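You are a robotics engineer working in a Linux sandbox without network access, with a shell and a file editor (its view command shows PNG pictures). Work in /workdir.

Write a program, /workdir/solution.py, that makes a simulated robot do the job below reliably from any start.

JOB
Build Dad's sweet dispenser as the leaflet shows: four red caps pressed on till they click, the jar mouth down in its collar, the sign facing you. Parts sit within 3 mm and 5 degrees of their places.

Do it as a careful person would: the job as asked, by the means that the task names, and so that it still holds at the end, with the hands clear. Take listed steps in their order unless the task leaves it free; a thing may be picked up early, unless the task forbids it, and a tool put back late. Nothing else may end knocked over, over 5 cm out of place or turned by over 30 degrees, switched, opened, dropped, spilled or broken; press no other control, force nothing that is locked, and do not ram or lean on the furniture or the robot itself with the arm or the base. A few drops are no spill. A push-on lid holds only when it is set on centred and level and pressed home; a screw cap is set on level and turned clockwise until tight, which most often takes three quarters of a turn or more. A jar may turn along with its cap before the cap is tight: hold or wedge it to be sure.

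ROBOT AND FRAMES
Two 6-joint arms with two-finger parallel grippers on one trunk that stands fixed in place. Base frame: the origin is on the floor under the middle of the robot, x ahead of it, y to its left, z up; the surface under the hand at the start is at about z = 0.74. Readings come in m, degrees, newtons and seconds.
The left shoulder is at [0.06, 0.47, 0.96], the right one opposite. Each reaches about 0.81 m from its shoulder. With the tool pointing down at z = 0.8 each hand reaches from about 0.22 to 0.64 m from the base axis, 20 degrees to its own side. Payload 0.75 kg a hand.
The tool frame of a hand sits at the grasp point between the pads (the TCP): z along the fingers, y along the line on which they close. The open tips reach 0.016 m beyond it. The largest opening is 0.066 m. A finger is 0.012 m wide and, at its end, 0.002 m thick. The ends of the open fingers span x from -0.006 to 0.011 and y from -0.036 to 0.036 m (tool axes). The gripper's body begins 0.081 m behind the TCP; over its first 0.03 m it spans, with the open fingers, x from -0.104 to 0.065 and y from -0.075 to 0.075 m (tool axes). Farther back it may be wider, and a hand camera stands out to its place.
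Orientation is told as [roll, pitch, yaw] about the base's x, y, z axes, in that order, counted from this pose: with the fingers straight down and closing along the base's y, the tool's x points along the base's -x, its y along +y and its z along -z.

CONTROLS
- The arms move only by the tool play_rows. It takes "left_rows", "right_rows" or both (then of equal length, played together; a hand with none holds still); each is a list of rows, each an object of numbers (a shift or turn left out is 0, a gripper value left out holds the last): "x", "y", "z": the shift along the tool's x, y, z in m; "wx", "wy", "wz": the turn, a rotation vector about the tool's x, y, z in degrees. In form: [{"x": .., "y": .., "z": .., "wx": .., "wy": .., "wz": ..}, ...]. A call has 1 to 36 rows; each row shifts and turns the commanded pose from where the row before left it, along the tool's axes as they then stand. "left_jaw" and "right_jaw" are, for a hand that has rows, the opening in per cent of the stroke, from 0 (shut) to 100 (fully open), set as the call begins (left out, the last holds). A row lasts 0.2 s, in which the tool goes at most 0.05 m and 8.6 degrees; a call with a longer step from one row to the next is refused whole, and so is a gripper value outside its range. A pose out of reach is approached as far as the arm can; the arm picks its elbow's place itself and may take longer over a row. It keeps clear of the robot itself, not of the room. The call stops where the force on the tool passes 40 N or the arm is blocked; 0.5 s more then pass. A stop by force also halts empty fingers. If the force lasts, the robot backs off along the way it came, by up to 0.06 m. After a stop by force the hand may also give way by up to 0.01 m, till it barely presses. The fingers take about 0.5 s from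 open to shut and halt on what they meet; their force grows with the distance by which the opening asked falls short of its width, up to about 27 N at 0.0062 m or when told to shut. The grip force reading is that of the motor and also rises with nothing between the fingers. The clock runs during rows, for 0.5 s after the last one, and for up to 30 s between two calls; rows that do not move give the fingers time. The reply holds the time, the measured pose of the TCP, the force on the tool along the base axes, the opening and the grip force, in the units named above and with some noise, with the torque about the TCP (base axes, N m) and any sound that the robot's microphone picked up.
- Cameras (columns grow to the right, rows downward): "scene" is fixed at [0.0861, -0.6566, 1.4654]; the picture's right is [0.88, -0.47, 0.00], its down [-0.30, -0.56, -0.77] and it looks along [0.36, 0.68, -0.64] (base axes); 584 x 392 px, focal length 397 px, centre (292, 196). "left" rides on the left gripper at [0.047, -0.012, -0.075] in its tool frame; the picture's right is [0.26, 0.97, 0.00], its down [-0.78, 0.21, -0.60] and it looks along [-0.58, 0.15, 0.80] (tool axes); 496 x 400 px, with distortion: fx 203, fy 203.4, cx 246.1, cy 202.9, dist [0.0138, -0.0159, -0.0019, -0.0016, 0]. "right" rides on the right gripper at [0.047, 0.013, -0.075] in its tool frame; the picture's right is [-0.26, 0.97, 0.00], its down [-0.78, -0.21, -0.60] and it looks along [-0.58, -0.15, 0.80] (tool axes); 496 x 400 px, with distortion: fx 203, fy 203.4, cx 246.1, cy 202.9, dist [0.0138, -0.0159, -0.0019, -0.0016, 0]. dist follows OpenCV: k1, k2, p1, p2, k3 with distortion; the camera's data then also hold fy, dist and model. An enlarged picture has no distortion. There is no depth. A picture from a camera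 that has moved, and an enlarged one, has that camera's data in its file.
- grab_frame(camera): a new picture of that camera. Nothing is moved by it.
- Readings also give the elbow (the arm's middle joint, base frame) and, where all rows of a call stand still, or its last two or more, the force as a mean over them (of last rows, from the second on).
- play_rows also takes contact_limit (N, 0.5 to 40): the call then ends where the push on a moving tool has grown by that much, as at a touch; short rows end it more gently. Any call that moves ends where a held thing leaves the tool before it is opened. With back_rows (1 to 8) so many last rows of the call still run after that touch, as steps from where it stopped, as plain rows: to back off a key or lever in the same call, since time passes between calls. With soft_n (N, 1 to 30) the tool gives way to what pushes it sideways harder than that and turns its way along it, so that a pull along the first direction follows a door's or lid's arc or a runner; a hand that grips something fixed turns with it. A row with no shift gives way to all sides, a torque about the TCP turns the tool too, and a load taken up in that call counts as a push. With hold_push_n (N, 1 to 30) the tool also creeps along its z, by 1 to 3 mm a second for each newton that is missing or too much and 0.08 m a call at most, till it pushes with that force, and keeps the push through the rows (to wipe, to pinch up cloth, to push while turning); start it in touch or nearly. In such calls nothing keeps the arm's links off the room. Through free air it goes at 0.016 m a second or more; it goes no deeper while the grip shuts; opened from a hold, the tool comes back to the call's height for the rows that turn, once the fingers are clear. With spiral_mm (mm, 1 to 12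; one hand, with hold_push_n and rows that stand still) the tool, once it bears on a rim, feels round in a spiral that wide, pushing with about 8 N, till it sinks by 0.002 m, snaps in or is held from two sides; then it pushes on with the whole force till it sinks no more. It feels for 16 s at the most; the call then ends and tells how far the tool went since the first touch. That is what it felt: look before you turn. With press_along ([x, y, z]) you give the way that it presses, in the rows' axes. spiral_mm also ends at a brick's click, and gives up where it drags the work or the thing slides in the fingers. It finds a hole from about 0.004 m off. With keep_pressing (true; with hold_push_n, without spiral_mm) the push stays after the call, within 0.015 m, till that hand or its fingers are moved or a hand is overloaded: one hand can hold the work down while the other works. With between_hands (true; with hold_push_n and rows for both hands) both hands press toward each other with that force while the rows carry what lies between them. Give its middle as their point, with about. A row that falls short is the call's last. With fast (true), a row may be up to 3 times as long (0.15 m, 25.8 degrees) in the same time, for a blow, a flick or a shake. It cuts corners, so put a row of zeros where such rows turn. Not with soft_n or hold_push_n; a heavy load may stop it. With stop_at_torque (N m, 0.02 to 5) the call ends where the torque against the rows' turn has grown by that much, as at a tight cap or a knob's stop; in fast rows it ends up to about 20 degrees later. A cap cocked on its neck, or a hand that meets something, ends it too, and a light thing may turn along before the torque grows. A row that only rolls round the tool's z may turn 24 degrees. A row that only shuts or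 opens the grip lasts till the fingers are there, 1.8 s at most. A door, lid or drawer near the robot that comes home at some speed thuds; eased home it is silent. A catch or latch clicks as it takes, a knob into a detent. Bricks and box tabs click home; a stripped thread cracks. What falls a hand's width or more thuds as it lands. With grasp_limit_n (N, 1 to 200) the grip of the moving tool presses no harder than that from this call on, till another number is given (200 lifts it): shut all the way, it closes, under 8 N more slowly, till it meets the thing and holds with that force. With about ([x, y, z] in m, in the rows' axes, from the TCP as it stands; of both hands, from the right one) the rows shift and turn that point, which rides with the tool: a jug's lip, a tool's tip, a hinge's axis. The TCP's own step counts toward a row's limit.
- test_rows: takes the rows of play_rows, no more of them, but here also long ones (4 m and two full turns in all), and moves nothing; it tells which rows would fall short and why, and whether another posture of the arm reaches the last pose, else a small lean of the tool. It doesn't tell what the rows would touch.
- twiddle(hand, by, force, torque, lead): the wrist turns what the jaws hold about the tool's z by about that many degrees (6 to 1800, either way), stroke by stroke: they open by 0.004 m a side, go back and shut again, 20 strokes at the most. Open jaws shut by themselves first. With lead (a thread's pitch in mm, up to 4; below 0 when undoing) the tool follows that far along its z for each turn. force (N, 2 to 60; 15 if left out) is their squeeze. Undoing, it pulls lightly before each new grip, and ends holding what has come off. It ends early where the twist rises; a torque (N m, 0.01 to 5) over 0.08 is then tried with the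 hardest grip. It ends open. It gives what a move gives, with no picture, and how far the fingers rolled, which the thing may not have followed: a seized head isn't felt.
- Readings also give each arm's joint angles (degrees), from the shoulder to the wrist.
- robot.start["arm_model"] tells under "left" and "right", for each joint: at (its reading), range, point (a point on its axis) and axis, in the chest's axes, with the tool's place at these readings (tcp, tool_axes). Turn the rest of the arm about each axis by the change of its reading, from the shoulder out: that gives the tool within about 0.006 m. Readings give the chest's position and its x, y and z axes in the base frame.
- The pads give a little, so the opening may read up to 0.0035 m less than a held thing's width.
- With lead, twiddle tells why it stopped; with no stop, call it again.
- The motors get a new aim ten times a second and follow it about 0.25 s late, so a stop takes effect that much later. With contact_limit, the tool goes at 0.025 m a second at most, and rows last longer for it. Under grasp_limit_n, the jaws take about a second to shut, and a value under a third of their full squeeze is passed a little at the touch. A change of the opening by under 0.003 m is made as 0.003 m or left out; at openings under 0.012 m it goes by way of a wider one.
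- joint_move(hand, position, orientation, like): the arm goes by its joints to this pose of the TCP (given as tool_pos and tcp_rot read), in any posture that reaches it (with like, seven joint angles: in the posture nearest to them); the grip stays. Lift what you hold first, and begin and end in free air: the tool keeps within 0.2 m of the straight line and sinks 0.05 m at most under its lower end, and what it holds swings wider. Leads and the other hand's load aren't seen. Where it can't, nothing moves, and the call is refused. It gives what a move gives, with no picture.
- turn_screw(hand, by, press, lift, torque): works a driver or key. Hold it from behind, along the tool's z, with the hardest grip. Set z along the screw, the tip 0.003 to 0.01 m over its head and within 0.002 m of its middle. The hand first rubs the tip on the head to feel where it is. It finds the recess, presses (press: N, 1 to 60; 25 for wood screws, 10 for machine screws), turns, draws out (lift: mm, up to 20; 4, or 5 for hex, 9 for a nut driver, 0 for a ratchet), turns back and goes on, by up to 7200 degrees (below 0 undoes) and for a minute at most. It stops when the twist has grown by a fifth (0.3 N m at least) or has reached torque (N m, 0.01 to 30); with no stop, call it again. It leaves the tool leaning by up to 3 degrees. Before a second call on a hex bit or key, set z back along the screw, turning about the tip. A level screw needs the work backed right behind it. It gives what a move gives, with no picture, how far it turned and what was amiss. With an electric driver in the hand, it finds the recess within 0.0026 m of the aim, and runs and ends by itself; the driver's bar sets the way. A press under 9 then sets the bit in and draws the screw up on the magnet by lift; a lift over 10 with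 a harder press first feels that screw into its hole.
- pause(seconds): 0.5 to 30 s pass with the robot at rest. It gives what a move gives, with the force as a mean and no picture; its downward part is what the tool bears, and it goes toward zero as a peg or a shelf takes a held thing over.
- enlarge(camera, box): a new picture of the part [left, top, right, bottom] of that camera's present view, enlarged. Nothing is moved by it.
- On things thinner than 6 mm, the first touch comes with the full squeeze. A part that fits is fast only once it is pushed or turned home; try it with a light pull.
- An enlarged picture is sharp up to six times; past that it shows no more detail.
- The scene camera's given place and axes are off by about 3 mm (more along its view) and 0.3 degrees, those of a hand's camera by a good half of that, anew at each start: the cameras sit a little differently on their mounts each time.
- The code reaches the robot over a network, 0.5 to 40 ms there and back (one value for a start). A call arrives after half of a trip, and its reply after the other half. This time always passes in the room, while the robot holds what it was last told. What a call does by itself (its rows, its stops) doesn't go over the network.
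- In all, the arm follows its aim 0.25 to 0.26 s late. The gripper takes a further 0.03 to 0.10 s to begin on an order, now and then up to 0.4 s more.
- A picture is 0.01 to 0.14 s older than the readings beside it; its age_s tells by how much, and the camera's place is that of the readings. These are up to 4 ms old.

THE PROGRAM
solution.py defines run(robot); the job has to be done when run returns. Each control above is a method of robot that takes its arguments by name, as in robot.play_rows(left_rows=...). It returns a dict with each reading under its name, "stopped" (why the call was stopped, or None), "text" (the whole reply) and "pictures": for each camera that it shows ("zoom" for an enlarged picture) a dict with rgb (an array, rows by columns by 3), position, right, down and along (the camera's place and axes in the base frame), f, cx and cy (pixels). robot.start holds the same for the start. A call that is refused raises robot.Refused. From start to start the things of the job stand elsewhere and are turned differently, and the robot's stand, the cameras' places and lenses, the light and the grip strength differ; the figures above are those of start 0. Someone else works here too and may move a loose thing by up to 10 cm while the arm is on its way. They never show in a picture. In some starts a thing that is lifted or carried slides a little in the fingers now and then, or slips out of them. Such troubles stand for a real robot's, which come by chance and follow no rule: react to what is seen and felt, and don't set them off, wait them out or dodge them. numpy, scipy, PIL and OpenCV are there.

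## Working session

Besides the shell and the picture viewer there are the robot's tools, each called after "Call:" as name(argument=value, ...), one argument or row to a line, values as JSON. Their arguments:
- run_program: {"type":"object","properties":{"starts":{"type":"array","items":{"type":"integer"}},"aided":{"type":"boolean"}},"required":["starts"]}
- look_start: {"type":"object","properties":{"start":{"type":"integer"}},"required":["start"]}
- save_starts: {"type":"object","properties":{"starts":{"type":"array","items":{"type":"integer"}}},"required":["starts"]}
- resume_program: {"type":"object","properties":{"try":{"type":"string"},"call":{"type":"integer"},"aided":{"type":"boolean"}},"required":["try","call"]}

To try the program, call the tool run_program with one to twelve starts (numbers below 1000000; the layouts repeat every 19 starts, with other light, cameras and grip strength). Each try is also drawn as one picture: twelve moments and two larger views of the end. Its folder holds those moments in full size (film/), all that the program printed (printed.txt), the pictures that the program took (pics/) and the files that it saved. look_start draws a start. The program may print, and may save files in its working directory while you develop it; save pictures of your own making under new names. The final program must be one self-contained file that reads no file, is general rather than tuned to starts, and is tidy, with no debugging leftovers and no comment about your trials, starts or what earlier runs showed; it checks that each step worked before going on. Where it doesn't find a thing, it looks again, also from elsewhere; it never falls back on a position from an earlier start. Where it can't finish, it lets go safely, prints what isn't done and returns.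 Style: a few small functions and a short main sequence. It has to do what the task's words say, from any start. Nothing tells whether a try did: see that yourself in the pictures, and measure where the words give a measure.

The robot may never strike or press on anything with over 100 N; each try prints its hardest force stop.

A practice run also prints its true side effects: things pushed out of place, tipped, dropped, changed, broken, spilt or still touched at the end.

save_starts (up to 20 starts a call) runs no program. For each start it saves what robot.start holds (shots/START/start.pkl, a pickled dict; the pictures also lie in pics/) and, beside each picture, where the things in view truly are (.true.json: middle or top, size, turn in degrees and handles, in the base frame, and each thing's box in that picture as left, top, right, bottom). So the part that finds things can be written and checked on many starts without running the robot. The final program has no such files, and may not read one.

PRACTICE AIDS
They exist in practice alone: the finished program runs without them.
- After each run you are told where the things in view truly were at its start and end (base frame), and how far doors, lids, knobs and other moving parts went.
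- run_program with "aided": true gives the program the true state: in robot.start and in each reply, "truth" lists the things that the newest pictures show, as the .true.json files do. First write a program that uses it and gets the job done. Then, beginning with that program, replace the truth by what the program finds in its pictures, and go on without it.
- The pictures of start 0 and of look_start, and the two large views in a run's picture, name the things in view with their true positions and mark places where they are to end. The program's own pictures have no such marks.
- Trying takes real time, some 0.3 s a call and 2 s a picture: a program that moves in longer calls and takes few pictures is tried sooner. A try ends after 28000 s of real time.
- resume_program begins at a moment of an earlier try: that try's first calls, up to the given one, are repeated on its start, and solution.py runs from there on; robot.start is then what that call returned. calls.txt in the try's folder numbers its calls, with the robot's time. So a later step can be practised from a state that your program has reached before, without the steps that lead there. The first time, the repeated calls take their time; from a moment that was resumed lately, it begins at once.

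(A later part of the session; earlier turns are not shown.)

```bash
cd /workdir && grep -H "inspect jar\|inspect top" runs/04[3-6]_*/*.txt | cut -c1-170; cat src/p5_plan.py
```

```text
runs/043_start76/log.txt:#426 inspect top plate [9.5] [-0.5  0.  -0.   0.1  0.  -0.1]
runs/043_start76/log.txt:#901 inspect jar [7.6 5.4 4.6 5.3 4.2 4.2 3.8] [-0.3  0.7  0.1  0.7  0.1  1.6]
runs/043_start78/log.txt:#422 inspect top plate [9.7] [-0.1 -0.7  0.3 -0.2 -0.2 -0.1]
runs/043_start78/log.txt:#658 inspect jar [8.2] [-1.4  1.3  0.2  0.6  0.3  1.1]
runs/043_start80/log.txt:#506 inspect top plate [9.2] [-0.1  0.3  0.5 -0.3 -0.   0.4]
runs/043_start80/log.txt:#719 inspect jar [8.3] [-0.7 -0.3 -0.2 -0.  -0.3 -0.9]
runs/043_start82/log.txt:#421 inspect top plate [9.3] [ 0.5  0.2  0.4  0.1 -0.4 -0.3]
runs/043_start82/log.txt:#719 inspect jar [8.4] [ 1.8 -0.4  0.2  0.1 -1.2 -0.1]
runs/043_start84/log.txt:#406 inspect top plate [9.2] [-0.6 -0.5  0.7 -0.2 -0.7 -0. ]
runs/043_start84/log.txt:#685 inspect jar [8.  5.7 4.5 5.6 4.9 4.4 4.3] [ 1.2  1.6  0.3  1.3 -0.4 -0.4]
runs/043_start86/log.txt:#458 inspect top plate [9.5] [ 0.   0.3 -0.1  0.1 -0.2 -0.4]
runs/043_start86/log.txt:#804 inspect jar [8.2] [ 1.3  1.4  0.2  0.7 -0.3 -0.1]
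runs/043_start88/log.txt:#416 inspect top plate [9.7] [ 0.7  0.4 -0.   0.1  0.  -0.1]
runs/043_start88/log.txt:#658 inspect jar [8.] [-0.9  0.3  0.2  0.6  0.1  0.8]
runs/043_start93/log.txt:#475 inspect top plate [9.4] [ 0.7 -0.5  0.3  0.  -0.  -0.2]
runs/043_start93/log.txt:#689 inspect jar [9.] [ 0.9  1.2 -0.8  0.9 -0.2  0.3]
runs/044_start100/log.txt:#503 inspect top plate [9.6] [-0.6  0.7  0.1  0.3 -0.2  0.1]
runs/044_start100/log.txt:#802 inspect jar [8.5] [ 0.3  1.3 -0.1  0.7  0.1 -0.5]
runs/044_start102/log.txt:#468 inspect top plate [9.6] [ 0.7  0.5  0.2  0.1  0.1 -0.2]
runs/044_start102/log.txt:#697 inspect jar [8.2] [ 0.1  0.6 -0.5  0.1 -0.3 -0.9]
runs/044_start104/log.txt:#488 inspect top plate [9.4] [-0.1  0.7  0.1 -0.  -0.2  0.1]
runs/044_start104/log.txt:#763 inspect jar [7.1 6.  3.3 4.2 3.5 3.5 3.8] [-0.7  0.1 -0.1 -0.4 -0.1  0.7]
runs/044_start106/log.txt:#469 inspect top plate [9.4] [ 0.8 -0.7  0.3 -0.1  0.3 -0.2]
runs/044_start106/log.txt:#706 inspect jar [8.  6.5 4.8 5.  4.9 5.1 4. ] [-1.1 -1.3 -0.1 -0.1  0.6 -1.1]
runs/044_start108/log.txt:#402 inspect top plate [9.6] [-0.1  0.1  0.1  0.2  0.1 -0.3]
runs/044_start108/log.txt:#676 inspect jar [7.8 5.4 4.6 3.6 3.8 3.8 3.1] [-1.  -1.5 -0.1 -0.8 -0.  -0. ]
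runs/044_start109/log.txt:#451 inspect top plate [9.6] [-0.3  0.7  0.   0.1 -0.1  0.1]
runs/044_start109/log.txt:#672 inspect jar [7.9 5.7 4.9 4.6 4.7 4.7 4. ] [ 0.7  1.4 -1.2  0.7  0.4  0.6]
runs/044_start110/log.txt:#482 inspect top plate [8.7] [-0.2  0.   0.2  0.   0.2 -0.6]
runs/044_start110/log.txt:#695 inspect jar [7.8 6.2 5.2 5.5 4.9 5.2 4.6] [-0.   0.8  0.2  0.4  0.2 -2.3]
runs/044_start111/log.txt:#402 inspect top plate [9.6] [ 0.3  0.1  0.3 -0.2  0.1 -0.3]
runs/044_start111/log.txt:#653 inspect jar [8.1] [ 0.7 -1.3 -0.  -0.7 -0.3 -1. ]
runs/044_start113/log.txt:#560 inspect top plate [9.6] [-0.4  0.5  0.2  0.3  0.1 -0.3]
runs/044_start113/log.txt:#838 inspect jar [8.4] [ 0.4  0.2 -0.5  0.4  0.1 -1.8]
runs/044_start96/log.txt:#502 inspect top plate [9.7] [-0.7 -0.4  0.3 -0.1 -0.2 -0. ]
runs/044_start96/log.txt:#747 inspect jar [7.4 5.3 4.7 4.5 4.4 3.9 3.5] [ 0.3  1.2 -0.4  0.4  0.2 -0.6]
runs/045_start98/log.txt:#598 inspect top plate [9.7] [-0.4  0.3 -0.5  0.1 -0.2  0.1]
runs/045_start98/log.txt:#825 inspect jar [8.  6.6 5.  4.9 4.6 4.5 3.9] [-0.   0.5  0.1 -0.   0.4  0.1]

# ------------------------------------------------------------------------------------ getting about

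ROOMY = 18.0


class Bench:
    """The robot's arms and everything that stands before them."""

    def __init__(self, robot):
        self.arms = [Arm(robot, "left"), Arm(robot, "right")]
        self.arms[0].other, self.arms[1].other = self.arms[::-1]
        self.base, self.parts = Thing("base", BASE), leaflet_parts()
        self.trays = [Thing("woodwork tray", WOODWORK_TRAY), Thing("fittings tray", FITTINGS_TRAY)]

    def tray_of(self, part):
        return self.trays[part.kind not in WOODWORK]

    def known(self):
        return [t for t in [self.base] + self.trays + self.parts if t.local is not None]

    def riding(self, root):
        """The base or a tray, and the parts that sit in it."""
        return [t for t in self.known() if root in t.chain()]

    def loose(self):
        """The parts that are not yet in the dispenser."""
        return [part for part in self.parts if part.parent is not self.base]

    def standing(self, but=()):
        """Shapes and poses of the things that no hand holds."""
        return [(t.shape, t.pose) for t in self.known() if t not in but and all(t is not a.load for a in self.arms)]

    def floor(self, points):
        """The height of the surface under each point."""
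        heights = np.full(len(points), TABLE)
        for thing, half, top in [(t, (146, 141), TRAY_FLOOR) for t in self.trays] + [(self.base, (100, 85), BASE_THICK)]:
            if thing.local is not None:
                heights[(np.abs(apply(inv(thing.pose), points)[:, :2]) < half).all(1)] = TABLE + top
        return heights

    def upright(self, part):
        """The pose in which a part would stand right under where it is."""
        height = self.floor(part.pose[None, :3, 3])[0] - part.shape.corners[:, 2].min()
        return flat(*part.pose[:2, 3], height, yaw_of(part.pose))

    def seats(self, part):
        """A part's place in the dispenser, in each turn that will do."""
        kind = part.kind
        return [Seat(part.seat @ pose(turn=Z * twin), self.base, kind.depth, HOSTS.get(kind, BASE)) for twin in kind.twins]

    def slots(self, part):
        """The places in a tray's rack that fit a part."""
        tray, yaws = self.tray_of(part), (0, 180) if part.kind is BOARD else (0,)
        return [Seat(flat(*slot, yaw), tray, RACK_DEPTH, tray.kind) for slot in RACK_SLOTS.get(part.kind, []) for yaw in yaws]

    def settle(self, thing):
        """Count a part as being in a slot or in its seat if it stands there; a cap is only home once it has clicked."""
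        seats = self.seats(thing) if thing in self.parts and thing.kind is not CAP else []
        for seat, reach in [(slot, 7) for slot in self.slots(thing)] + [(seat, 3) for seat in seats]:
            off = six(inv(seat.pose) @ thing.pose)
            if norm(off[:3]) < reach and norm(off[3:]) < 8:
                thing.put(seat.pose, seat.parent)

    def level_base(self):
        """Forget the slight tilt and height by which close looks make up for the errors of one posture."""
        self.base.put(flat(*self.base.pose[:2, 3], TABLE + BASE_THICK, yaw_of(self.base.pose)))


def clearance(moving, standing, enough=30.0):
    """The least distance between two lists of (shape, pose), and of the first from the table."""
    least = min([enough] + [apply(A, a.corners)[:, 2].min() - TABLE for a, A in moving])
    for (a, A), (b, B) in itertools.product(moving, standing):
        if least > 0 and norm(apply(A, a.middle) - apply(B, b.middle)) - a.radius - b.radius < least:
            T = inv(A) @ B
            for one, points in ((a, apply(T, b.points)), (b, apply(inv(T), a.points))):
                points = points[norm(points - one.middle) < one.radius + least]
                least = min(least, one.distance(points).min()) if len(points) else least
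    return least


def swept(arm, joints):
    """The arm's body and its load at these joint angles."""
    load = [(arm.load.shape, arm.tool_at(joints) @ arm.carried)] if arm.load else []
    return arm.body(joints, arm.gap) + load


def path_is_clear(arm, path, standing, margin):
    for a, b in zip(path, path[1:]):
        count = int(np.abs(b - a) @ [10, 10, 8, 4, 4, 2] / 30) + 1
        if any(clearance(swept(arm, a + (b - a) * k / count), standing, margin) < margin for k in range(1, count + 1)):
            return False
    return True


def obstacles(bench, arm):
    return bench.standing() + swept(arm.other, arm.other.joints)


def way_out(bench, arm, T):
    """The pose, on a straight line from a tight place, at which the arm and its load have room."""
    standing = obstacles(bench, arm)
    sides = [pose(turn=Z * yaw)[:3, :3] @ unit(Z + 0.5 * X) for yaw in range(0, 360, 45)]
    best = (clearance(swept(arm, arm.solve(T)), standing, ROOMY), T)
    ways, least = [Z, -T[:3, 2]] + sides, 0.8 * best[0] - 0.3
    if best[0] < 0.5:
        ways, least = ways[:1 if arm.load else 2], -np.inf
    ways = [(0.0, way) for way in ways]
    for distance in range(8, 150, 8):
        if best[0] >= ROOMY:
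            break
        poses = [(total, way, pose(distance * way) @ T) for total, way in ways]
        tried = [(clearance(swept(arm, arm.solve(P)), standing, ROOMY), total, way, P) for total, way, P in poses if arm.room(P) > 1]
        tried = sorted((t for t in tried if t[0] > least), key=lambda t: -t[0] - t[1])[:3]
        ways = [(total + room, way) for room, total, way, _ in tried]
        best = max([best] + [(room, P) for room, _, _, P in tried], key=lambda b: b[0])
    return best[1]


def travel(bench, arm, T):
    """Go to a roomy tool pose by the lowest way that keeps clear of everything, if need be drawn back at both ends."""
    ends, standing = [way_out(bench, arm, arm.pose), T], obstacles(bench, arm)
    start, end = [arm.solve(E) for E in ends]
    margin = max(min(clearance(swept(arm, q), standing, ROOMY) for q in (start, end)) - 2, 2)
    for needed, back, height in itertools.product((margin, margin / 2), (0, 60, 120), (0, 30, 60, 100, 150, 200, 260)):
        outer = [backed(E, back) for E in ends]
        level = min(E[2, 3] for E in outer) + height
        vias = outer[:bool(back)] + [raised(E, level - E[2, 3]) for E in outer if level > E[2, 3]] + outer[1:1 + bool(back)]
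        path = [start] + [np.clip(arm.solve(via), JOINT_LOW, JOINT_HIGH) for via in vias] + [end]
        if path_is_clear(arm, path, standing, needed):
            return arm.follow(path, 25 if arm.load else 40)
    raise Stuck("no clear way for the %s arm" % arm.name)


def go_to(bench, arm, T):
    """Go to a tool pose, the last stretch in a straight line if it is a tight place."""
    outside = way_out(bench, arm, T)
    travel(bench, arm, outside)
    if outside is not T:
        arm.slide(T)


def park(bench, arm):
    T = flat(270, 430 * arm.side, 1120) @ DOWN
    if norm(arm.pose[:3, 3] - T[:3, 3]) > 30:
        travel(bench, arm, T)


def lookout(arm, point, distance, lean, sideways, roll):
    """The tool pose whose camera sees a point past the fingers, leaning towards the shoulder and sideways."""
    away = point - arm.shoulder[:3, 3]
    T = flat(*point, np.degrees(np.arctan2(away[1], away[0]))) @ pose(turn=(sideways, -lean, 0)) @ DOWN
    return T @ pose((0, 0, -distance), Z * roll) @ pose(turn=Y * 16) @ pose(-arm.eye[:3, 3])


def go_and_see(bench, arm, point, distance, lean=15, sideways=0, roll=0):
    """Go to the lookout with the least added lean that the arm reaches; False if there is none."""
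    for more in range(0, 45, 5):
        T = lookout(arm, np.asarray(point, float), distance, lean + more, sideways, roll)
        if arm.room(T) > 6 and clearance(arm.body(arm.solve(T), arm.gap), bench.standing()) > 25:
            travel(bench, arm, T)
            return True
    return False


# ------------------------------------------------------------------------------------ calibration

CALIBRATION_VIEWS = [(20, 0, 0), (10, 20, 70), (40, -10, 80), (15, -25, 10), (35, -20, -70), (5, 5, -85), (35, 25, -10)]


def solve_errors(bench, sightings):
    """Find both arms' errors and the base's place from camera poses seen from the base; gives the misfits."""
    def misfit(values):
        base, rows = flat(*values[:2], TABLE + BASE_THICK, values[2]), []
        for arm, told_joints, seen in sightings:
            errors = values[3:].reshape(2, -1)[bench.arms.index(arm)]
            rows.append(six(inv(arm.camera_for(told_joints, errors)) @ base @ seen) / np.repeat([0.6, 0.13], 3))
        return np.r_[np.ravel(rows), values[3:] / np.tile(Arm.ERROR_SPREAD, 2)]

    guess = np.r_[bench.base.pose[:2, 3], yaw_of(bench.base.pose), bench.arms[0].errors, bench.arms[1].errors]
    values = least_squares(misfit, guess, loss="soft_l1", f_scale=2.0, max_nfev=25).x
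    bench.base.put(flat(*values[:2], TABLE + BASE_THICK, values[2]))
    for arm, errors in zip(bench.arms, values[3:].reshape(2, -1)):
        arm.set_errors(errors)
    return np.abs(misfit(values)[:6 * len(sightings)]).reshape(-1, 6).max(1)


def spot_base(bench, arm):
    """Find the base from high up, before the arm's errors are known."""
    base, top = bench.base, TABLE + BASE_THICK
    for x, y, roll in ((490, -20, 0), (490, -20, 60), (490, -120, -50), (490, 80, 20)):
        if go_and_see(bench, arm, (x, y, top), 400, 20, 0, roll):
            view = arm.picture(box(240, 240, 0) + (x, y, top), 1.0)
            turns = [flat(x, y, top, yaw) for yaw in range(0, 360, 6)]
            if best_fit(view, base, rank_poses(view, base, turns, grid(210, 6), 4, 8), (20, 20, 15, 4, 4, 5)) > 0.7:
                return solve_errors(bench, [(arm, view.told_joints, inv(base.pose) @ view.pose)])
            base.local = None
    raise Stuck("the base is not to be seen")


def sight_base(bench, arm, reach):
    """A list with the camera's pose as seen from the base, or an empty one."""
    base, expected = bench.base, bench.base.pose
    view = arm.picture(base.corners, 1.1 + reach / 100)
    turns = [expected @ pose(turn=Z * yaw) for yaw in span(reach / 6, 2.5)]
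    score = best_fit(view, base, rank_poses(view, base, turns, grid(reach, 2.5), 3, 3), (20, 20, 20, 5, 5, 5))
    score = min(score, fit([view], [base], {base: (20, 20, 20, 5, 5, 5)}))
    seen = inv(base.pose) @ view.pose
    base.put(expected)
    return [(arm, view.told_joints, seen)] if score > 0.75 else []


def calibrate(bench):
    """Look at the base from several sides with each hand, and work out the errors of the arms' readings."""
    bench.base.local = None
    for arm in bench.arms:
        park(bench, arm)
        arm.set_errors(np.zeros(18))
    spot_base(bench, bench.arms[0])
    sightings = []
    for arm in bench.arms:
        count = 0
        for k, (lean, sideways, roll) in enumerate(CALIBRATION_VIEWS * 2):
            if count < 7 and go_and_see(bench, arm, bench.base.middle, 270 + 4 * k, lean, sideways, roll):
                sightings += sight_base(bench, arm, 50 if count < 2 else 20)
                misfits = solve_errors(bench, sightings) if sightings else []
                if count > 3 and max(misfits) > 4:
                    del sightings[np.argmax(misfits)]
                count = sum(s[0] is arm for s in sightings)
        if count < 5:
            raise Stuck("the %s arm could not be calibrated" % arm.name)
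        park(bench, arm)
    note("calibrated", solve_errors(bench, sightings))
    if np.sort(solve_errors(bench, sightings))[-2] > 4:
        raise Stuck("the pictures of the base do not agree")


# ------------------------------------------------------------------------------------ finding things

STANDING = (6, 6, 0.4, 0.4, 0.4, 6)
NEARLY = (1.5, 1.5, 1, 0.3, 0.3, 1)
AT_REST = (2, 2, 1.5, 0.3, 0.3, 0.5)
WIDE = (18, 13, 10, 7, 5, 3, 2, 1.5, 1.2)
SURE, LIKELY = 0.62, 0.66


def spread_for(view, point, step):
    """How many pixels half a step at this point makes."""
    return max(2.0, 0.6 * step * view.f / apply(inv(view.pose), point)[2])


def is_taken(bench, thing):
    """Whether a part stands where another one is known to be."""
    return thing in bench.parts and any(t is not thing and t in bench.parts and norm(t.middle - thing.middle) < 11 for t in bench.known())


def shows_most(bench, view, thing):
    return Edges(view, thing, [t for t in bench.known() if thing not in t.chain()]).shown > 0.55


def likeness(bench, views, thing):
    """How well the views bear out a thing where it stands; one view alone does not do."""
    T, scores = thing.pose, []
    for view in views:
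        if shows_most(bench, view, thing):
            score = fit([view], [thing], {thing: NEARLY}, bench.known(), (2.5, 2, 1.5, 1.2))
            scores.append(score * min(1.0, 0.5 + view.tinted(thing)))
            thing.put(T)
    return sum(scores) / max(len(scores), 1.6)


def standing_poses(bench, view, thing, centre, reach):
    """The likeliest poses of a thing that stands anywhere within reach of a point."""
    step = np.clip(thing.shape.radius / 8, 2.5, 5)
    shifts = grid(reach, step)
    if thing in bench.parts:
        shifts[:, 2] = bench.floor(shifts + centre) - TABLE
        shifts = shifts[shifts[:, 0] + centre[0] < bench.tray_of(thing).pose[0, 3] + 165]
        for other in (t for t in bench.parts if t.local is not None and t is not thing):
            shifts = shifts[norm(shifts[:, :2] + centre[:2] - other.middle[:2]) > 14]
    yaws = np.arange(0, 360 / len(thing.kind.twins), 15 if thing.kind.twins is ANY_TURN else 6)
    yaws = span(24, 3) - 90 if thing in bench.trays else yaws
    turns = [flat(*centre[:2], TABLE - thing.shape.corners[:, 2].min(), yaw) for yaw in yaws]
    return rank_poses(view, thing, turns, shifts, spread_for(view, centre, step), 3)


def guesses(bench, views, thing, centre, reach):
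    """Lists of (view, pose) to try, each with the likeness it needs: in the rack, where last seen, and anywhere."""
    if thing in bench.parts and bench.tray_of(thing).local is None:
        return
    if thing.kind in RACK_SLOTS:
        yield itertools.product(views, [slot.pose for slot in bench.slots(thing)]), LIKELY - 0.14 * thing.kind.clear
    if thing.local is not None:
        yield itertools.product(views, [thing.pose]), LIKELY
    if thing.kind not in SHEETS:
        yield [(view, T) for view in views for T in standing_poses(bench, view, thing, centre, reach)], LIKELY


def find(bench, views, thing, centre, reach):
    """Find a thing in the views of a place; False, with its pose as it was, unless they bear one out."""
    before = thing.local, thing.parent
    for tries, needed in guesses(bench, views, thing, centre, reach):
        fitted, scored = [], [(0.0, None)]
        for view, T in tries:
            thing.put(T)
            if not is_taken(bench, thing) and shows_most(bench, view, thing):
                fitted.append((fit([view], [thing], {thing: STANDING}, bench.known()), thing.pose))
        for _, T in sorted(fitted, key=lambda f: -f[0])[:4]:
            thing.put(T)
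            scored.append((likeness(bench, views, thing), T))
        score, T = max(scored, key=lambda s: s[0])
        note("  find", thing.name, "%.2f" % score, T is not None and six(T), np.array([s[0] for s in scored]) * 10)
        if score > needed:
            thing.put(T)
            bench.settle(thing)
            return True
        thing.local, thing.parent = before
    return False


def views_of(bench, arm, centre, reach):
    """Pictures of a place on the table from three sides."""
    views = []
    for sideways, roll in ((15, 35), (-15, -35), (0, 85), (0, 0), (0, -85)):
        if len(views) < 3 and go_and_see(bench, arm, centre, 150 + 1.3 * reach, 12, sideways * arm.side, roll * arm.side):
            views.append(arm.picture(rod(reach, 0, 40, centre), 1.0))
    return views


def find_at(bench, centre, reach, things):
    """Look for things round a point; gives those that are not there."""
    arm = min(bench.arms, key=lambda arm: (arm.load is not None, -arm.side * centre[1]))
    park(bench, arm.other)
    views = views_of(bench, arm, np.r_[centre[:2], TABLE], reach)
    return [thing for thing in things if not find(bench, views, thing, np.r_[centre[:2], TABLE], reach)]


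def search(bench, thing):
    """Look for a thing where it was last seen, and then all over the bench."""
    middle = np.mean([tray.pose[:3, 3] for tray in bench.trays], axis=0)
    near = (bench.tray_of(thing) if thing.local is None else thing).middle
    places = [middle + (x, y, 0) for y in (0, 200, -200, 400, -400) for x in (-80, 80)]
    for place in [near] + sorted(places, key=lambda place: norm(place - near)):
        if not find_at(bench, place, 225 if thing is bench.base else 140, [thing]):
            return
    raise Stuck("the %s is not to be found" % thing.name, thing)


def survey(bench):
    """Find the trays, the loose parts on them and the base."""
    middle = np.r_[np.mean([t.pose[:2, 3] for t in bench.known() if t not in bench.parts], axis=0), TABLE]
    taken = bench.riding(bench.base) + [arm.load for arm in bench.arms]
    for tray, kinds, side in zip(bench.trays, (WOODWORK, FITTINGS), (1, -1)):
        parts = [part for kind in kinds for part in bench.parts if part.kind is kind and part not in taken]
        for shift in ((-15, 0, 0), (-60, -50 * side, 0), (-15, 60 * side, 0)):
            find_at(bench, (middle + (-50, 290 * side, 0) if tray.local is None else tray.middle) + shift, 225, [tray] + parts)
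            parts = [part for part in parts if part.local is None]
            if tray.local is not None and not parts:
                break
        if tray.local is None:
            raise Stuck("the %s is not to be found" % tray.name)
    find_at(bench, np.mean([tray.middle for tray in bench.trays], axis=0), 225, [bench.base])


def look_again(bench, arm, thing, reach=14):
    """Refine a standing thing's pose from where the arm is; False if it is not there."""
    T, view = thing.pose, arm.picture(np.vstack([thing.corners + d for d in box(reach, reach, 0)]))
    if thing.kind.clear and thing.parent in bench.trays:
        return align(bench, view, thing.parent, thing.parent, AT_REST)
    turns = [T] if thing.kind.twins is ANY_TURN else [pose(T[:3, 3], Z * yaw) @ pose(-T[:3, 3]) @ T for yaw in span(reach, 3.5)]
    poses = [T] + rank_poses(view, thing, turns, grid(reach, 1.5), spread_for(view, thing.middle, 1.5), 2)
    score = best_fit(view, thing, poses, STANDING, bench.known())
    note("  look", thing.name, score * 10, six(inv(T) @ thing.pose))
    if score < SURE:
        thing.put(T, thing.parent)
    return score >= SURE


def align(bench, view, root, node, spreads):
    """Move a node until a view shows the base or a tray, with what sits in it, in place; False if it is not seen."""
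    results = [(SURE, node.local)]
    for blurs in (WIDE[3:], WIDE):
        if max(score for score, _ in results) < 0.85:
            node.local = results[0][1]
            things = [t for t in bench.riding(root) if not t.kind.clear]
            results.append((fit([view], things, {node: spreads}, bench.known(), blurs), node.local))
    score, node.local = max(results, key=lambda result: result[0])
    note("  align", np.array([r[0] for r in results[1:]]) * 10, six(inv(results[0][1]) @ node.local))
    return score > SURE
```

```bash
cd /workdir && for r in runs/043_* runs/044_* runs/045_*; do echo "== $r"; awk '/plan jar/{on=1} on{print} /inspect jar/{on=0}' $r/log.txt | grep -E "plan jar|watch|creep|inspect jar" | awk '{a[NR]=$0} END{print a[1]; for(i=NR-3;i<=NR;i++) print a[i]}' | cut -c1-150; done | sed -E 's/ +/ /g'
```

```text
== runs/043_start76
#640 plan jar right True 3.9 [ 0. 8.1 82. 110.4 -110.4 29.6]
#892 creep -4.1 [ 0.5 0.3 2.5 -0.2 0.1 -0.1]
#893 creep -4.9 [-0.3 0.1 2.3 -0.2 0.3 0. ]
#895 watch 2 6.7 [ 0.4 0.2 0. -0.3 -0.2 0. ] at [ 1.5 -0.3 2.5 -0.2 -0.1 0.4] rise 2.6
#901 inspect jar [7.6 5.4 4.6 5.3 4.2 4.2 3.8] [-0.3 0.7 0.1 0.7 0.1 1.6]
== runs/043_start78
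#612 plan jar right True 3.7 [ 0. -8.1 82. -110.4 -110.4 -29.6]
#649 creep -2.8 [0. 1. 1.1 0.2 0.6 0. ]
#650 creep -3.6 [0.4 1.6 1.1 0.3 0.5 0.2]
#652 watch 2 7.0 [-0. -0.1 0.2 0.4 0.4 0.3] at [-0.7 1.6 1.4 0.9 1.1 -0.2] rise 2.2
#658 inspect jar [8.2] [-1.4 1.3 0.2 0.6 0.3 1.1]
== runs/043_start80
#680 plan jar right True 3.4 [ 0. -8.1 82. -110.4 -110.4 -29.6]
#710 creep 1.5 [ 0.2 0.8 3.6 0.2 0.2 -0.3]
#711 creep 0.7 [-0.2 -0.1 0.7 -0.1 0.3 -0.4]
#713 watch 2 6.9 [ 0.2 0.4 -0.8 -0.8 -0.2 -0.3] at [ 1. -0.2 1.8 -0.2 -0.7 -0.5] rise 2.2
#719 inspect jar [8.3] [-0.7 -0.3 -0.2 -0. -0.3 -0.9]
== runs/043_start82
#656 plan jar right True 4.8 [ 0. -9.4 80.5 -104.1 -104.1 -37.9]
#710 creep 0.9 [-0.4 0.3 1.6 0.4 0.2 0. ]
#711 creep 0.1 [-0.3 0.4 0.7 0.5 0.2 -0. ]
#713 watch 2 7.0 [-0.1 -0. -0.9 0.1 -1.8 0.4] at [-4.6 0.3 1.7 1. 2.1 -0.1] rise 3.0
#719 inspect jar [8.4] [ 1.8 -0.4 0.2 0.1 -1.2 -0.1]
== runs/043_start84
#641 plan jar right True 5.2 [ 0. -9.4 80.5 -104.1 -104.1 -37.9]
#676 creep 1.1 [-0.5 0.5 3.5 -0.6 0.5 -0. ]
#677 creep 0.3 [-0.4 -1.5 0.9 -1.2 0.3 0.4]
#679 watch 2 7.3 [-0. 0.1 -0.5 -0.5 -1.1 -0.3] at [ 1. -1.3 2.1 -2.1 -0.4 0.6] rise 3.2
#685 inspect jar [8. 5.7 4.5 5.6 4.9 4.4 4.3] [ 1.2 1.6 0.3 1.3 -0.4 -0.4]
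== runs/043_start86
#766 plan jar right True 4.9 [ 0. -9.4 80.5 -104.1 -104.1 -37.9]
#795 creep 2.3 [-0.2 -0.1 4.5 -0.2 0.5 0.1]
#796 creep 0.9 [ 0.7 -0.2 0.9 -0.3 0.4 -0.1]
#798 watch 2 7.1 [ 0. 0.1 0.1 -0.2 0.5 -0.3] at [ 1.8 -1. 1.4 0.3 0. -0.3] rise 1.5
#804 inspect jar [8.2] [ 1.3 1.4 0.2 0.7 -0.3 -0.1]
== runs/043_start88
#615 plan jar right True 4.0 [ 0. -9.4 80.5 -104.1 -104.1 -37.9]
#649 creep 1.7 [-1. -0.7 2.6 -0.1 0.3 -0. ]
#650 creep 0.8 [-1.6 -0.5 0.8 -0.2 0.4 0. ]
#652 watch 2 7.0 [ 0. 0.1 0.1 -0.4 0.2 0.3] at [ 0.3 -1.5 1.3 0.1 0.4 -0.8] rise 1.5
#658 inspect jar [8.] [-0.9 0.3 0.2 0.6 0.1 0.8]
== runs/043_start93
#647 plan jar right True 1.9 [ 0. -6.6 83.3 -116.4 -116.4 -20.5]
#680 creep -0.9 [ 1. 0.3 1.9 -0.1 0.4 -0.2]
#681 creep -1.7 [-1.2 0.6 0.9 -0. 0.7 0.5]
#683 watch 2 7.1 [ 0.2 0. -0.1 -0.1 0.2 -0.2] at [-1.2 0.8 1.3 0.3 0.5 0.5] rise 1.6
#689 inspect jar [9.] [ 0.9 1.2 -0.8 0.9 -0.2 0.3]
== runs/044_start100
#737 plan jar right True 0.9 [ 0. -6.6 83.3 -116.4 -116.4 -20.5]
#793 creep -1.1 [ 0.4 0.7 1.6 -0.1 1.6 0. ]
#794 creep -1.9 [-0.9 -1. 0.3 -0.5 1.9 0.1]
#796 watch 2 9.1 [ 0.2 -0. -0.1 0. 0.6 0.1] at [-0.7 0.4 0.7 0.2 2.1 -0.1] rise 1.7
#802 inspect jar [8.5] [ 0.3 1.3 -0.1 0.7 0.1 -0.5]
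== runs/044_start102
#649 plan jar right True 1.8 [ 0. -6.6 83.3 -116.4 -116.4 -20.5]
#688 creep -2.2 [ 1.1 -0.1 1.4 -0. 0.3 0.1]
#689 creep -3.0 [ 1. -0.3 1.3 -0. 0.4 -0. ]
#691 watch 2 8.5 [ 0. 0. 0.1 -0.1 0.9 0.2] at [ 2.1 -0.5 0.7 0.9 0.3 -0.4] rise 1.2
#697 inspect jar [8.2] [ 0.1 0.6 -0.5 0.1 -0.3 -0.9]
== runs/044_start104
#662 plan jar right True 1.9 [ 0. 6.6 83.3 116.4 -116.4 20.5]
#754 creep -2.6 [-0.6 -1.4 1.3 1.3 -1.9 0. ]
#755 creep -3.4 [-0.7 -1.6 1.3 1.3 -1.9 0. ]
#757 watch 2 8.7 [ 0. -0.1 -0.7 -0.2 0.1 0. ] at [-0.1 -0.7 1. 1.1 -1.5 -0.1] rise 2.1
#763 inspect jar [7.1 6. 3.3 4.2 3.5 3.5 3.8] [-0.7 0.1 -0.1 -0.4 -0.1 0.7]
== runs/044_start106
#644 plan jar right True 3.3 [ 0. -8.1 82. -110.4 -110.4 -29.6]
#697 creep -2.0 [ 0.8 1.3 1.9 -0.3 1.6 -0. ]
#698 creep -2.8 [ 1.8 -0.4 0.6 -0.7 1.6 -0.1]
#700 watch 2 8.8 [-0.1 -0.1 0.1 0.1 -0.2 0.3] at [ 1.3 -0.9 -0.3 -0.8 1.9 -0.5] rise 0.8
#706 inspect jar [8. 6.5 4.8 5. 4.9 5.1 4. ] [-1.1 -1.3 -0.1 -0.1 0.6 -1.1]
== runs/044_start108
#637 plan jar right True 4.3 [ 0. -9.4 80.5 -104.1 -104.1 -37.9]
#667 creep 1.0 [-0.3 -0.2 1.1 -0.1 0.6 -0.1]
#668 creep 0.2 [-0.4 -0.1 0.9 -0.1 0.7 0. ]
#670 watch 2 8.7 [ 0.1 -0.1 0.1 0.4 0.4 -0.2] at [-0.3 0.6 1.2 0.3 0.9 0.9] rise 1.7
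#676 inspect jar [7.8 5.4 4.6 3.6 3.8 3.8 3.1] [-1. -1.5 -0.1 -0.8 -0. -0. ]
== runs/044_start109
#629 plan jar right True 3.2 [ 0. -8.1 82. -110.4 -110.4 -29.6]
#663 creep 0.3 [-0.9 -0.3 1.1 -0.2 2.2 0.1]
#664 creep -0.5 [-0.4 -0.1 0.8 -0.1 2.2 0.1]
#666 watch 2 8.6 [-0. -0.1 0. -0.3 -0.2 0.6] at [ 1.2 -0.8 0.4 -0.2 2.3 -0.6] rise 1.5
#672 inspect jar [7.9 5.7 4.9 4.6 4.7 4.7 4. ] [ 0.7 1.4 -1.2 0.7 0.4 0.6]
== runs/044_start110
#653 plan jar right True 3.3 [ 0. -8.1 82. -110.4 -110.4 -29.6]
#686 creep 0.3 [-1. -0.6 1. -0.6 1.9 -0.2]
#687 creep -0.5 [-0.7 -0.4 -0.1 -0.6 1.9 -0.2]
#689 watch 2 8.3 [ 0.2 0.1 0.1 0.1 0.4 -0.4] at [ 1.3 -0.5 -0.3 -0.1 1.8 0.1] rise 0.6
#695 inspect jar [7.8 6.2 5.2 5.5 4.9 5.2 4.6] [-0. 0.8 0.2 0.4 0.2 -2.3]
== runs/044_start111
#607 plan jar right True 4.0 [ 0. 9.4 80.5 104.1 -104.1 37.9]
#644 creep -1.1 [-1.3 0.4 2.1 0.3 0.2 0. ]
#645 creep -1.9 [ 1.9 -0.6 0.5 0.2 -0.6 0.2]
#647 watch 2 9.1 [ 0. 0.1 0.1 -0.2 0.2 0.1] at [ 0.3 -0.4 0.4 -0.1 -0.5 0.1] rise 0.6
#653 inspect jar [8.1] [ 0.7 -1.3 -0. -0.7 -0.3 -1. ]
== runs/044_start113
#778 plan jar right True 3.3 [ 0. 8.1 82. 110.4 -110.4 29.6]
#829 creep 6.1 [ 3.4 1.6 10.2 -0.1 0.6 -0.3]
#830 creep 0.8 [ 1.1 -1.1 0.8 -0.3 0.7 -0.3]
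#832 watch 2 8.3 [-0. -0. -0.1 -0.2 0.1 -0.2] at [ 1.5 -1.3 0.6 -0.1 0.7 -0.7] rise 1.0
#838 inspect jar [8.4] [ 0.4 0.2 -0.5 0.4 0.1 -1.8]
== runs/044_start96
#704 plan jar right True 4.1 [ 0. 9.4 80.5 104.1 -104.1 37.9]
#738 creep -1.3 [-0.7 -1.6 2. -0.4 -0.7 -0.3]
#739 creep -2.1 [-0. 1. -0.1 0.3 -0.7 0.2]
#741 watch 2 8.9 [ 0.1 0. -0.1 0. 0.1 -0.1] at [-0.2 1.1 0.4 -0.1 -0.5 -0.4] rise 0.7
#747 inspect jar [7.4 5.3 4.7 4.5 4.4 3.9 3.5] [ 0.3 1.2 -0.4 0.4 0.2 -0.6]
== runs/044_start98





== runs/045_start98
#783 plan jar right True 2.1 [ 0. -6.6 83.3 -116.4 -116.4 -20.5]
#816 creep -0.9 [ 0.1 -0.3 1.5 -0.5 0.7 0.1]
#817 creep -1.7 [-0.2 -0.1 0.3 -0.6 0.8 0.1]
#819 watch 2 8.4 [-0.2 -0.1 -0.1 0.6 -1.1 -0.8] at [-0.2 -1.2 0.8 -1.6 1.2 0.9] rise 2.0
#825 inspect jar [8. 6.6 5. 4.9 4.6 4.5 3.9] [-0. 0.5 0.1 -0. 0.4 0.1]
```

```bash
cd /workdir && for r in runs/044_start{100,102,106,108,109,110,113} ; do n=$(grep "inspect jar" $r/log.txt | head -1 | cut -d' ' -f1 | tr -d '#'); echo "== $r $n"; awk -v a=$((n-10)) -v b=$((n-3)) '{k=substr($1,2)+0} k>=a&&k<=b' $r/moves.txt | sed -E 's/ +/ /g; s/droop.*gap/gap/' | cut -c1-190; done
```

```text
== runs/044_start100 802
#792 r rows 4 want [-1.4 -1.4 -0.4] miss [1.5 1.6 0.3] dq [ 0. -0. 0. 0. -0.7 0.1] lag [-0.1 0.1 0. 0.7 0.1 -0.4] h +---++ gap 53.6 F [0.4 0.4 0.9] 
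#793 r rows 4 want [-1.6 -1.5 -0.4] miss [2. 1.7 0.2] dq [-0. 0. 0.1 0.1 -0.8 -0. ] lag [-0. 0.2 -0. 0.6 0.2 -0.2] h +---++ gap 53.6 F [2.9 3. 3.1] 
#794 r rows 4 want [-1.9 -2. -0.6] miss [ 1. 0.9 -0.6] dq [ 0. 0.1 0. 0. -0.4 0. ] lag [-0.1 0.1 -0.1 0.7 -0.1 -0.2] h +---++ gap 53.6 F [-5.3 -4.7 -1. ] 
#797 r rows 3 want [-1. -1.9 -0.5] miss [1.6 1.9 0.4] dq [-0. -0.1 0.2 0.2 -1. 0. ] lag [-0.3 -0.7 0.3 0.6 -0.1 -0.3] h +---++ gap 53.6 F [7.2 5.1 0.4] 
#798 r rows 3 want [0. 0. 0.] miss [ 0.2 -0.5 -0.1] dq [-0. -0. 0. -0.1 -0. -0.1] lag [-0.3 -0.7 0.3 0.8 -0.1 -0.3] h 000000 gap 65.6 F [4.8 5.7 0.9] {'right_jaw': 100.0}
#799 r rows 9 want [ 1.4 -16.6 49.8] miss [ 0.3 -0.3 2.3] dq [-0.1 -0.3 0.1 0.2 -0.2 0.2] lag [-0.5 -1.2 0. 0.6 -0.4 -0.1] h ----++ gap 65.6 F [-0.2 0.2 -5.8] 
== runs/044_start102 697
#687 r rows 4 want [-2.7 -1.3 -0.3] miss [2.8 1.1 0.5] dq [-0.1 -0. 0. 0.1 -0.8 -0.3] lag [ 0.4 -0. 0.2 0.4 0.3 0.1] h --++-- gap 53.6 F [1.6 1.5 1.7] 
#688 r rows 4 want [-2.5 -1.9 -0.6] miss [2.5 1.6 0.6] dq [-0. -0. 0.1 0. -0.9 -0. ] lag [0.4 0.1 0.2 0.5 0.4 0.2] h --++-- gap 53.6 F [2.9 2. 2.7] 
#689 r rows 4 want [-3. -2. -0.6] miss [3.1 1.8 0.5] dq [-0. 0. 0. -0. -1. 0.] lag [0.5 0.2 0.1 0.5 0.5 0.2] h --++-- gap 53.6 F [ 1.2 -0.4 1.5] 
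#692 r rows 3 want [-3.5 -1.5 -0. ] miss [3.7 2. 0.5] dq [-0.1 -0.2 0.5 0.1 -1.7 -0. ] lag [-0.1 -0.8 0.3 0.3 0. -0.2] h --++-- gap 53.6 F [8.6 8.4 2.2] 
#693 r rows 3 want [0. 0. 0.] miss [-0.5 -0.5 -0.1] dq [-0. -0. 0.1 0. 0.1 -0. ] lag [-0. -0.7 0.2 0.3 -0.1 -0.2] h 000000 gap 65.8 F [5.4 5.8 0.9] {'right_jaw': 100.0}
#694 r rows 9 want [ 2. -18.5 47.8] miss [-3.3 -0.4 0.8] dq [ 0.2 -0.9 1.3 0.2 -0.9 0.2] lag [-0.4 -0.8 -0.9 0.2 0.2 -0.1] h ----++ gap 65.8 F [ 0.3 0.7 -4.8] 
== runs/044_start106 706
#696 r rows 4 want [1.3 1.1 0.6] miss [-0.5 -0.3 -0.4] dq [ 0. 0. 0. -0.1 0.1 0. ] lag [ 0.3 0.1 0.3 -0. -0.3 0.1] h +-+-+- gap 53.6 F [-0.3 -1.3 1.1] 
#697 r rows 4 want [0.7 0.5 0.3] miss [-0.5 -0.4 -0.5] dq [-0. -0. 0.1 0.1 0.1 -0. ] lag [ 0.3 0.1 0.2 -0.2 -0. 0.2] h +-+-+- gap 53.6 F [-0.8 -0.9 2.5] 
#698 r rows 4 want [ 0.1 -0.4 -0.3] miss [ 0.8 -0.7 -0.9] dq [-0.1 0.1 -0.1 -0.2 0.1 0.2] lag [ 0.4 0.1 0.3 0.1 -0. 0.1] h +-+-+- gap 53.6 F [-2.3 -2.9 0. ] 
#701 r rows 3 want [0. 0.4 0.4] miss [1. 0.5 1.9] dq [-0. 0. -0.3 -0. 0.1 0. ] lag [-0. -0.5 -0.1 -0.2 -0.4 0.5] h +-+-+- gap 53.6 F [-8.6 -8.5 -3.6] 
#702 r rows 3 want [0. 0. 0.] miss [-0.3 -0.6 -0.3] dq [ 0. 0. -0.1 -0.3 0.3 0.1] lag [-0.1 -0.5 0. 0.1 -0.7 0.4] h 000000 gap 65.7 F [-2.1 -2.2 -0.8] {'right_jaw': 100.0}
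#703 r rows 9 want [ 3. -27.3 48. ] miss [0.8 0.8 3.1] dq [-0. -0.1 -0.3 0. -0.1 0.8] lag [-0.3 -0.9 -0.8 -0.1 0. 0.1] h ----++ gap 65.7 F [ 1.2 0.6 -4.4] 
== runs/044_start108 676
#666 r rows 20 want [2.9 1.5 1.1] miss [-1.5 -0.5 -3.2] dq [-0.1 0.1 0.4 0.5 0.1 -0.1] lag [-0. 0.1 -0.1 0.5 -0.2 -0.1] h -+++-- gap 53.6 F [1. 1.7 1.4] 
#667 r rows 14 want [1.4 0.2 0.1] miss [-2.3 0.1 -2.4] dq [-0. 0.2 0.1 0.5 0.5 -0.2] lag [-0. -0. -0.1 0.3 -0.2 -0.1] h -+++-- gap 53.6 F [0.6 0.1 0.8] 
#668 r rows 4 want [ 1.6 -0. -0.1] miss [-1.5 0.1 -0. ] dq [-0. 0.1 -0.1 0.3 0.5 -0. ] lag [ 0. -0. -0. 0.3 -0.4 -0.2] h -+++-- gap 53.6 F [-5.3 -4.4 -1. ] 
#671 r rows 3 want [2.4 0.3 0.1] miss [-2.7 -1.2 -0.2] dq [-0. -0. -0.1 0. 1. 0.1] lag [-0. -0.4 -0.2 0.7 -0.3 -0.1] h -+++-- gap 53.6 F [-5.6 -4.8 -4.1] 
#672 r rows 3 want [0. 0. 0.] miss [-0. -0.1 0. ] dq [ 0. -0. 0. -0.2 -0.1 0.2] lag [-0.1 -0.4 -0.2 0.9 -0.2 -0.2] h 000000 gap 65.7 F [-3.8 -2.6 -0.8] {'right_jaw': 100.0}
#673 r rows 10 want [ 2.9 -39. 47.4] miss [0.6 0.1 5.9] dq [-0.3 -0.2 -0.6 0.6 0.7 -0.2] lag [-0.1 -0.9 0.5 0. -0.5 -0.2] h --+-+- gap 65.7 F [9.7 8.8 0.7] 
== runs/044_start109 672
#662 r rows 14 want [-1.1 0.2 0.2] miss [ 0.8 0.4 -1.1] dq [-0. 0.1 0.1 0.1 -0.3 -0.3] lag [ 0.1 0.1 0.3 0.9 -0.1 -0.3] h -+++-- gap 53.6 F [-2.9 -4.3 -1.7] 
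#663 r rows 14 want [-1.1 -0.5 -0.2] miss [ 0.6 -0. -1.3] dq [-0.1 0.2 -0. 0. -0. 0.1] lag [ 0.1 0. 0.3 0.8 -0.4 -0.3] h -+++-- gap 53.6 F [-7.5 -8.3 -2. ] 
#664 r rows 4 want [-0. -0.3 -0.2] miss [ 0.6 0.4 -0.1] dq [-0.1 0.1 -0. 0.2 -0.1 -0.1] lag [ 0.2 0. 0.3 0.6 -0.5 -0.2] h -+++-- gap 53.6 F [-7.1 -9.7 0. ] 
#667 r rows 3 want [-0.3 -0.6 -0.3] miss [0.7 1.3 0.7] dq [-0. 0. -0. 0.3 -0.4 -0.2] lag [-0.2 -0.4 -0. 0.8 -0.1 -0.2] h -+++-- gap 53.6 F [ 2. 1.4 -1.3] 
#668 r rows 3 want [0. 0. 0.] miss [0.4 0.4 0.3] dq [ 0. -0.1 0.1 0.1 -0.3 -0.1] lag [-0.2 -0.3 -0.2 0.7 0.2 -0.1] h 000000 gap 65.4 F [5.6 5.1 0.4] {'right_jaw': 100.0}
#669 r rows 9 want [ 4.1 -30. 47.9] miss [2. 2.6 2.5] dq [-0. 0.3 -0.7 0.4 -0.2 -0. ] lag [-0.3 -1.2 -0. 0.5 -0.3 -0. ] h ----++ gap 65.4 F [ 1. 0.7 -4.8] 
== runs/044_start110 695
#685 r rows 4 want [0.1 1.4 0.8] miss [ 0.3 0.4 -0.3] dq [ 0. 0.1 -0. -0. -0.1 0.2] lag [ 0.2 0. 0.3 0.5 -0.3 -0.1] h -+++-- gap 53.7 F [0.9 0.3 1.6] 
#686 r rows 14 want [-0.3 0.7 0.4] miss [-0.7 -1.5 -2.4] dq [-0. 0.1 0.2 -0.3 0.3 0. ] lag [ 0.3 0. 0.1 0.5 -0.3 -0.3] h -+++-- gap 53.7 F [-2.6 -4.7 -0.4] 
#687 r rows 4 want [0. 0.8 0.4] miss [ 0.3 -0.6 -1.5] dq [-0. 0.1 0. -0.2 0. -0.1] lag [ 0.3 0. 0.1 0.4 -0.4 -0.4] h -+++-- gap 53.7 F [-4.6 -6.1 -1.4] 
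#690 r rows 3 want [-0.7 0.8 0.3] miss [-0. -0.8 -0.5] dq [-0. 0. -0. -0.2 0.2 -0. ] lag [ 0.1 -0.5 -0. 0.1 -0.2 0.1] h -+++-- gap 53.7 F [-3.2 -3.6 -3.1] 
#691 r rows 3 want [0. 0. 0.] miss [-0.5 -0.7 0.1] dq [-0. -0. -0. -0.1 0.3 -0. ] lag [ 0.1 -0.5 0. 0.1 -0.5 0.1] h 000000 gap 65.6 F [-4. -5.1 -1.8] {'right_jaw': 100.0}
#692 r rows 9 want [ 0.9 -27. 47.4] miss [-1.5 1. 0.5] dq [ 0.1 -0.2 0.2 0.3 -0.2 0.1] lag [-0.2 -1.1 -0.4 -0.1 0.1 0.3] h ----++ gap 65.6 F [ 0.7 1.3 -4.2] 
== runs/044_start113 838
#829 r rows 4 want [2.2 0.6 0.3] miss [-0.1 1. 0.4] dq [ 0. 0. 0. 0.3 -0.2 -1. ] lag [-0.1 -0.7 1.1 0.9 -0.8 -0.5] h -+++-- gap 53.6 F [0.3 1.5 1.8] 
#830 r rows 26 want [1.4 1.6 0.9] miss [ -3.5 -4. -10.3] dq [ 0. -0.2 2.1 0.1 -0.9 -0.8] lag [ 0.1 -1.1 0.4 0.6 -0.2 -0.2] h -+++-- gap 53.6 F [6.6 4.7 1. ] 
#833 r rows 3 want [ 0.3 -0.1 -0.1] miss [0.7 2. 4.6] dq [ 0. 0.1 -0.9 0.1 0.5 0.4] lag [-0.2 -0.3 -0.1 0.6 -0.6 -0.4] h -+++-- gap 53.6 F [-9.6 -9.5 -3.8] 
#834 r rows 3 want [0. 0. 0.] miss [1.3 1.2 0.6] dq [ 0. -0. 0. 0. -0.6 -0. ] lag [-0.2 -0.3 -0.1 0.6 -0. -0.3] h 000000 gap 65.6 F [-1.7 -1. -0.4] {'right_jaw': 100.0}
#835 r rows 9 want [ 1.6 -25.7 43.9] miss [4.9 6.2 0.8] dq [ 0.1 1.3 -2. 0.1 0. 0.7] lag [-0.4 -2. 0.3 0.6 -0.2 -0.5] h ----++ gap 65.6 F [ 0.7 2. -4.6] 
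```

```bash
cd /workdir && cat dev/full.py dev/exp.py dev/drysol.py; cat src/p1_geo.py | sed -n 1,110p
```

```text
import sys; sys.path.insert(0,'/workdir/dev')
from harness import *
RESUME=None
def run(robot):
    R=Rec(robot); b=load_state(R,*RESUME) if RESUME else Bench(R); install_hooks(R,b); keep=core.Bench,core.persist
    def persist(bench,step,*parts):
        if RESUME and (step in(calibrate,survey) or step is bring_base and len(b.riding(b.base))>1): return
        todo=not parts or parts[0] in b.loose(); keep[1](bench,step,*parts)
        if todo and step is not calibrate: save_state({survey:'survey',bring_base:'base',review:'review'}.get(step) or parts[0].name.replace(' ','_'))
    core.Bench,core.persist=lambda r:b,persist
    try: core.run(R); log('LOOSE '+str([p.name for p in b.loose()]) if b.loose() else 'DONE')
    except Exception: log(traceback.format_exc()); print(traceback.format_exc()[-120:])
    core.Bench,core.persist=keep; CUR['flush']()
import sys; sys.path.insert(0,'/workdir/dev')
from harness import *
import json
CFG=json.load(open('/workdir/dev/exp.json'))
def run(robot):
    R=Rec(robot)
    try:
        b=load_state(R,CFG['state'],CFG['start']); install_hooks(R,b)
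        part=[p for p in b.parts if p.parent is None][0]
        while True:
            b.level_base(); move=plan_move(b,part); arm=move.arm; seat=inv(b.base.pose)@move.target
            log('plan',part.name,arm.name,move.final,move.cost)
            pick(b,arm,part,move.grip)
            if move.final: break
            go_to(b,arm,raised(move.target,HOVER)@inv(arm.carried)); find_in_hand(b,arm,[arm.picture(part.corners)])
            for h in (10,4,-3): lower(arm,move.target,h,h>0)
            release(arm,16,b.upright(part))
        rim=part.kind.depth
        travel(b,arm,way_out(b,arm,raised(b.base.pose@seat,rim+HOVER)@inv(arm.carried)))
        post_watcher(b,arm,b.base.pose@seat); log('watching',arm.other.watching,'joints',arm.joints)
        target=watch(b,arm,seat); res={}
        for n in range(CFG['reps']):
            for name,kw in CFG['ways'].items():
                lower(arm,target,rim+12); target=watch(b,arm,seat); lower(arm,target,rim+9)
                log('TRY',name)
                if kw is None:
                    for h in (rim+7,rim+4): lower(arm,target,h)
                    rub_down(arm,target,rim-5,5.5)
                else: feel_in(arm,target,**kw)
                h0=arm.hold.local; target=watch(b,arm,seat); r=rise(arm,target)
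                res.setdefault(name,[]).append('%.1f/%.0f'%(r-rim,six(inv(h0)@arm.hold.local)[4])); log('RESULT',name,'%.1f'%(r-rim))
                arm.relax(); arm.slide(raised(arm.pose,10),8,False)
        for k,v in res.items(): log('SUM',k,*v)
    except Exception: log(traceback.format_exc()); print(traceback.format_exc()[-120:])
    CUR['flush']()
# runs solution.py's run() on the fake robot with vision stubbed, to catch crashes before using the simulator
import sys,os; sys.path.insert(0,'/workdir/dev'); sys.path.insert(0,'/workdir'); os.makedirs('/tmp/dry',exist_ok=True); os.chdir('/tmp/dry'); open('log.txt','w'); open('moves.txt','w')
from dry import *
import harness
F=Fake(1); F.r['text']=''; F.w=10
ls=harness.load_state
def load_state(R,fn,start):
    real=R.start; R.start={}; b=ls(R,fn,start); R.start=real
    for a in b.arms:
        h=a.name; F.T[h]=a.shoulder@frames(a.command)[-1]; F.q[h]=a.told_joints; F.M[h]=a.told; F.r[h+'_finger_gap']=a.gap/1000; F.a[h].mount=a.mount
    F.play_rows(); return b
harness.load_state=load_state
g0=core.grasp
def grasp(bench,arm,thing,grip,gap): F.w=grip.width; return g0(bench,arm,thing,grip,gap)
core.grasp=grasp; pr=F.play_rows
def play(**k):
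    for h in('left','right'):
        if k.get(h+'_jaw')==0: F.r[h+'_finger_gap']=F.w/1000; del k[h+'_jaw']
    return pr(**k)
F.play_rows=play
import solution
pc=core.press_till_click
def ptc(a,p,m): pc(a,p,m); a.sounds=["snap"]*(m>10)
core.press_till_click=ptc
bf=core.best_fit; core.best_fit=lambda v,t,*a,**k:(t.put(flat(553,0,770,-90)) if t.kind is BASE and t.local is None else 0,.9)[1]
core.agreement=lambda e:.9
core.fit=lambda views,things,loose,others=(),*a,**k:.9
solution.run(F); os.system('tail -12 log.txt')
"""Builds the sweet dispenser of the leaflet with two arms and their hand cameras.

Lengths are in mm and angles in degrees; a pose is a 4 x 4 matrix. Every part has an edge model
that is found and tracked in the pictures. The oak base also serves to calibrate the arms.
"""
import itertools
import re

import cv2
import numpy as np
from scipy.optimize import least_squares
from scipy.spatial import ConvexHull
from scipy.spatial.transform import Rotation

# ------------------------------------------------------------------------------------ poses


def pose(shift=(0, 0, 0), turn=(0, 0, 0)):
    """A pose from a shift and a rotation vector."""
    T = np.eye(4)
    T[:3, :3] = cv2.Rodrigues(np.radians(np.array(turn, float)))[0]
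    T[:3, 3] = shift
    return T


def flat(x, y, z, yaw=0.0):
    return pose((x, y, z), (0, 0, yaw))


def inv(T):
    out = np.eye(4)
    out[:3, :3] = T[:3, :3].T
    out[:3, 3] = -T[:3, :3].T @ T[:3, 3]
    return out


def apply(T, points):
    return np.asarray(points, float) @ T[:3, :3].T + T[:3, 3]


def six(T):
    """The shift and the rotation vector of a pose."""
    return np.r_[T[:3, 3], Rotation.from_matrix(T[:3, :3]).as_rotvec(degrees=True)]


def from_six(values):
    return pose(values[:3], values[3:])


def raised(T, height):
    return pose((0, 0, height)) @ T


def backed(T, distance):
    return T @ pose((0, 0, -distance))


def between(A, B, share):
    return A @ from_six(share * six(inv(A) @ B))


def yaw_of(T):
    return np.degrees(np.arctan2(T[1, 0] - T[0, 1], T[0, 0] + T[1, 1]))


def angle(a, b):
    return np.degrees(np.arccos(np.clip(unit(a) @ unit(b), -1, 1)))


def wrap(degrees, period=360.0):
    return (degrees + period / 2) % period - period / 2


def norm(v):
    return np.linalg.norm(v, axis=-1)


def unit(v):
    return np.asarray(v, float) / (norm(v) + 1e-12)


def span(reach, step):
    """Even steps from -reach to reach."""
    count = int(round(reach / step))
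    return np.arange(-count, count + 1) * step


X, Y, Z = np.eye(3)

# ------------------------------------------------------------------------------------ shapes


def box(x, y, z):
    """Corners of a box; each side is a (low, high) pair or a half width."""
    return np.array(list(itertools.product(*[(-s, s) if np.isscalar(s) else s for s in (x, y, z)])), float)


def lathe(profile, at=(0, 0, 0), axis=2, sides=32):
    """Corners of a turned solid with a profile of (radius, height) pairs."""
    a = np.arange(sides) * 2 * np.pi / sides
    rings = [np.c_[r * np.cos(a), r * np.sin(a), np.full(sides, h)] for r, h in profile]
    return np.roll(np.vstack(rings), axis - 2, axis=1) + at


def rod(radius, low, high, at=(0, 0, 0), axis=2, sides=32):
    return lathe([(radius, low), (radius, high)], at, axis, sides)


def rounded(half_x, half_y, radius, z):
    """A ring of corners: a rectangle with round corners at height z."""
```

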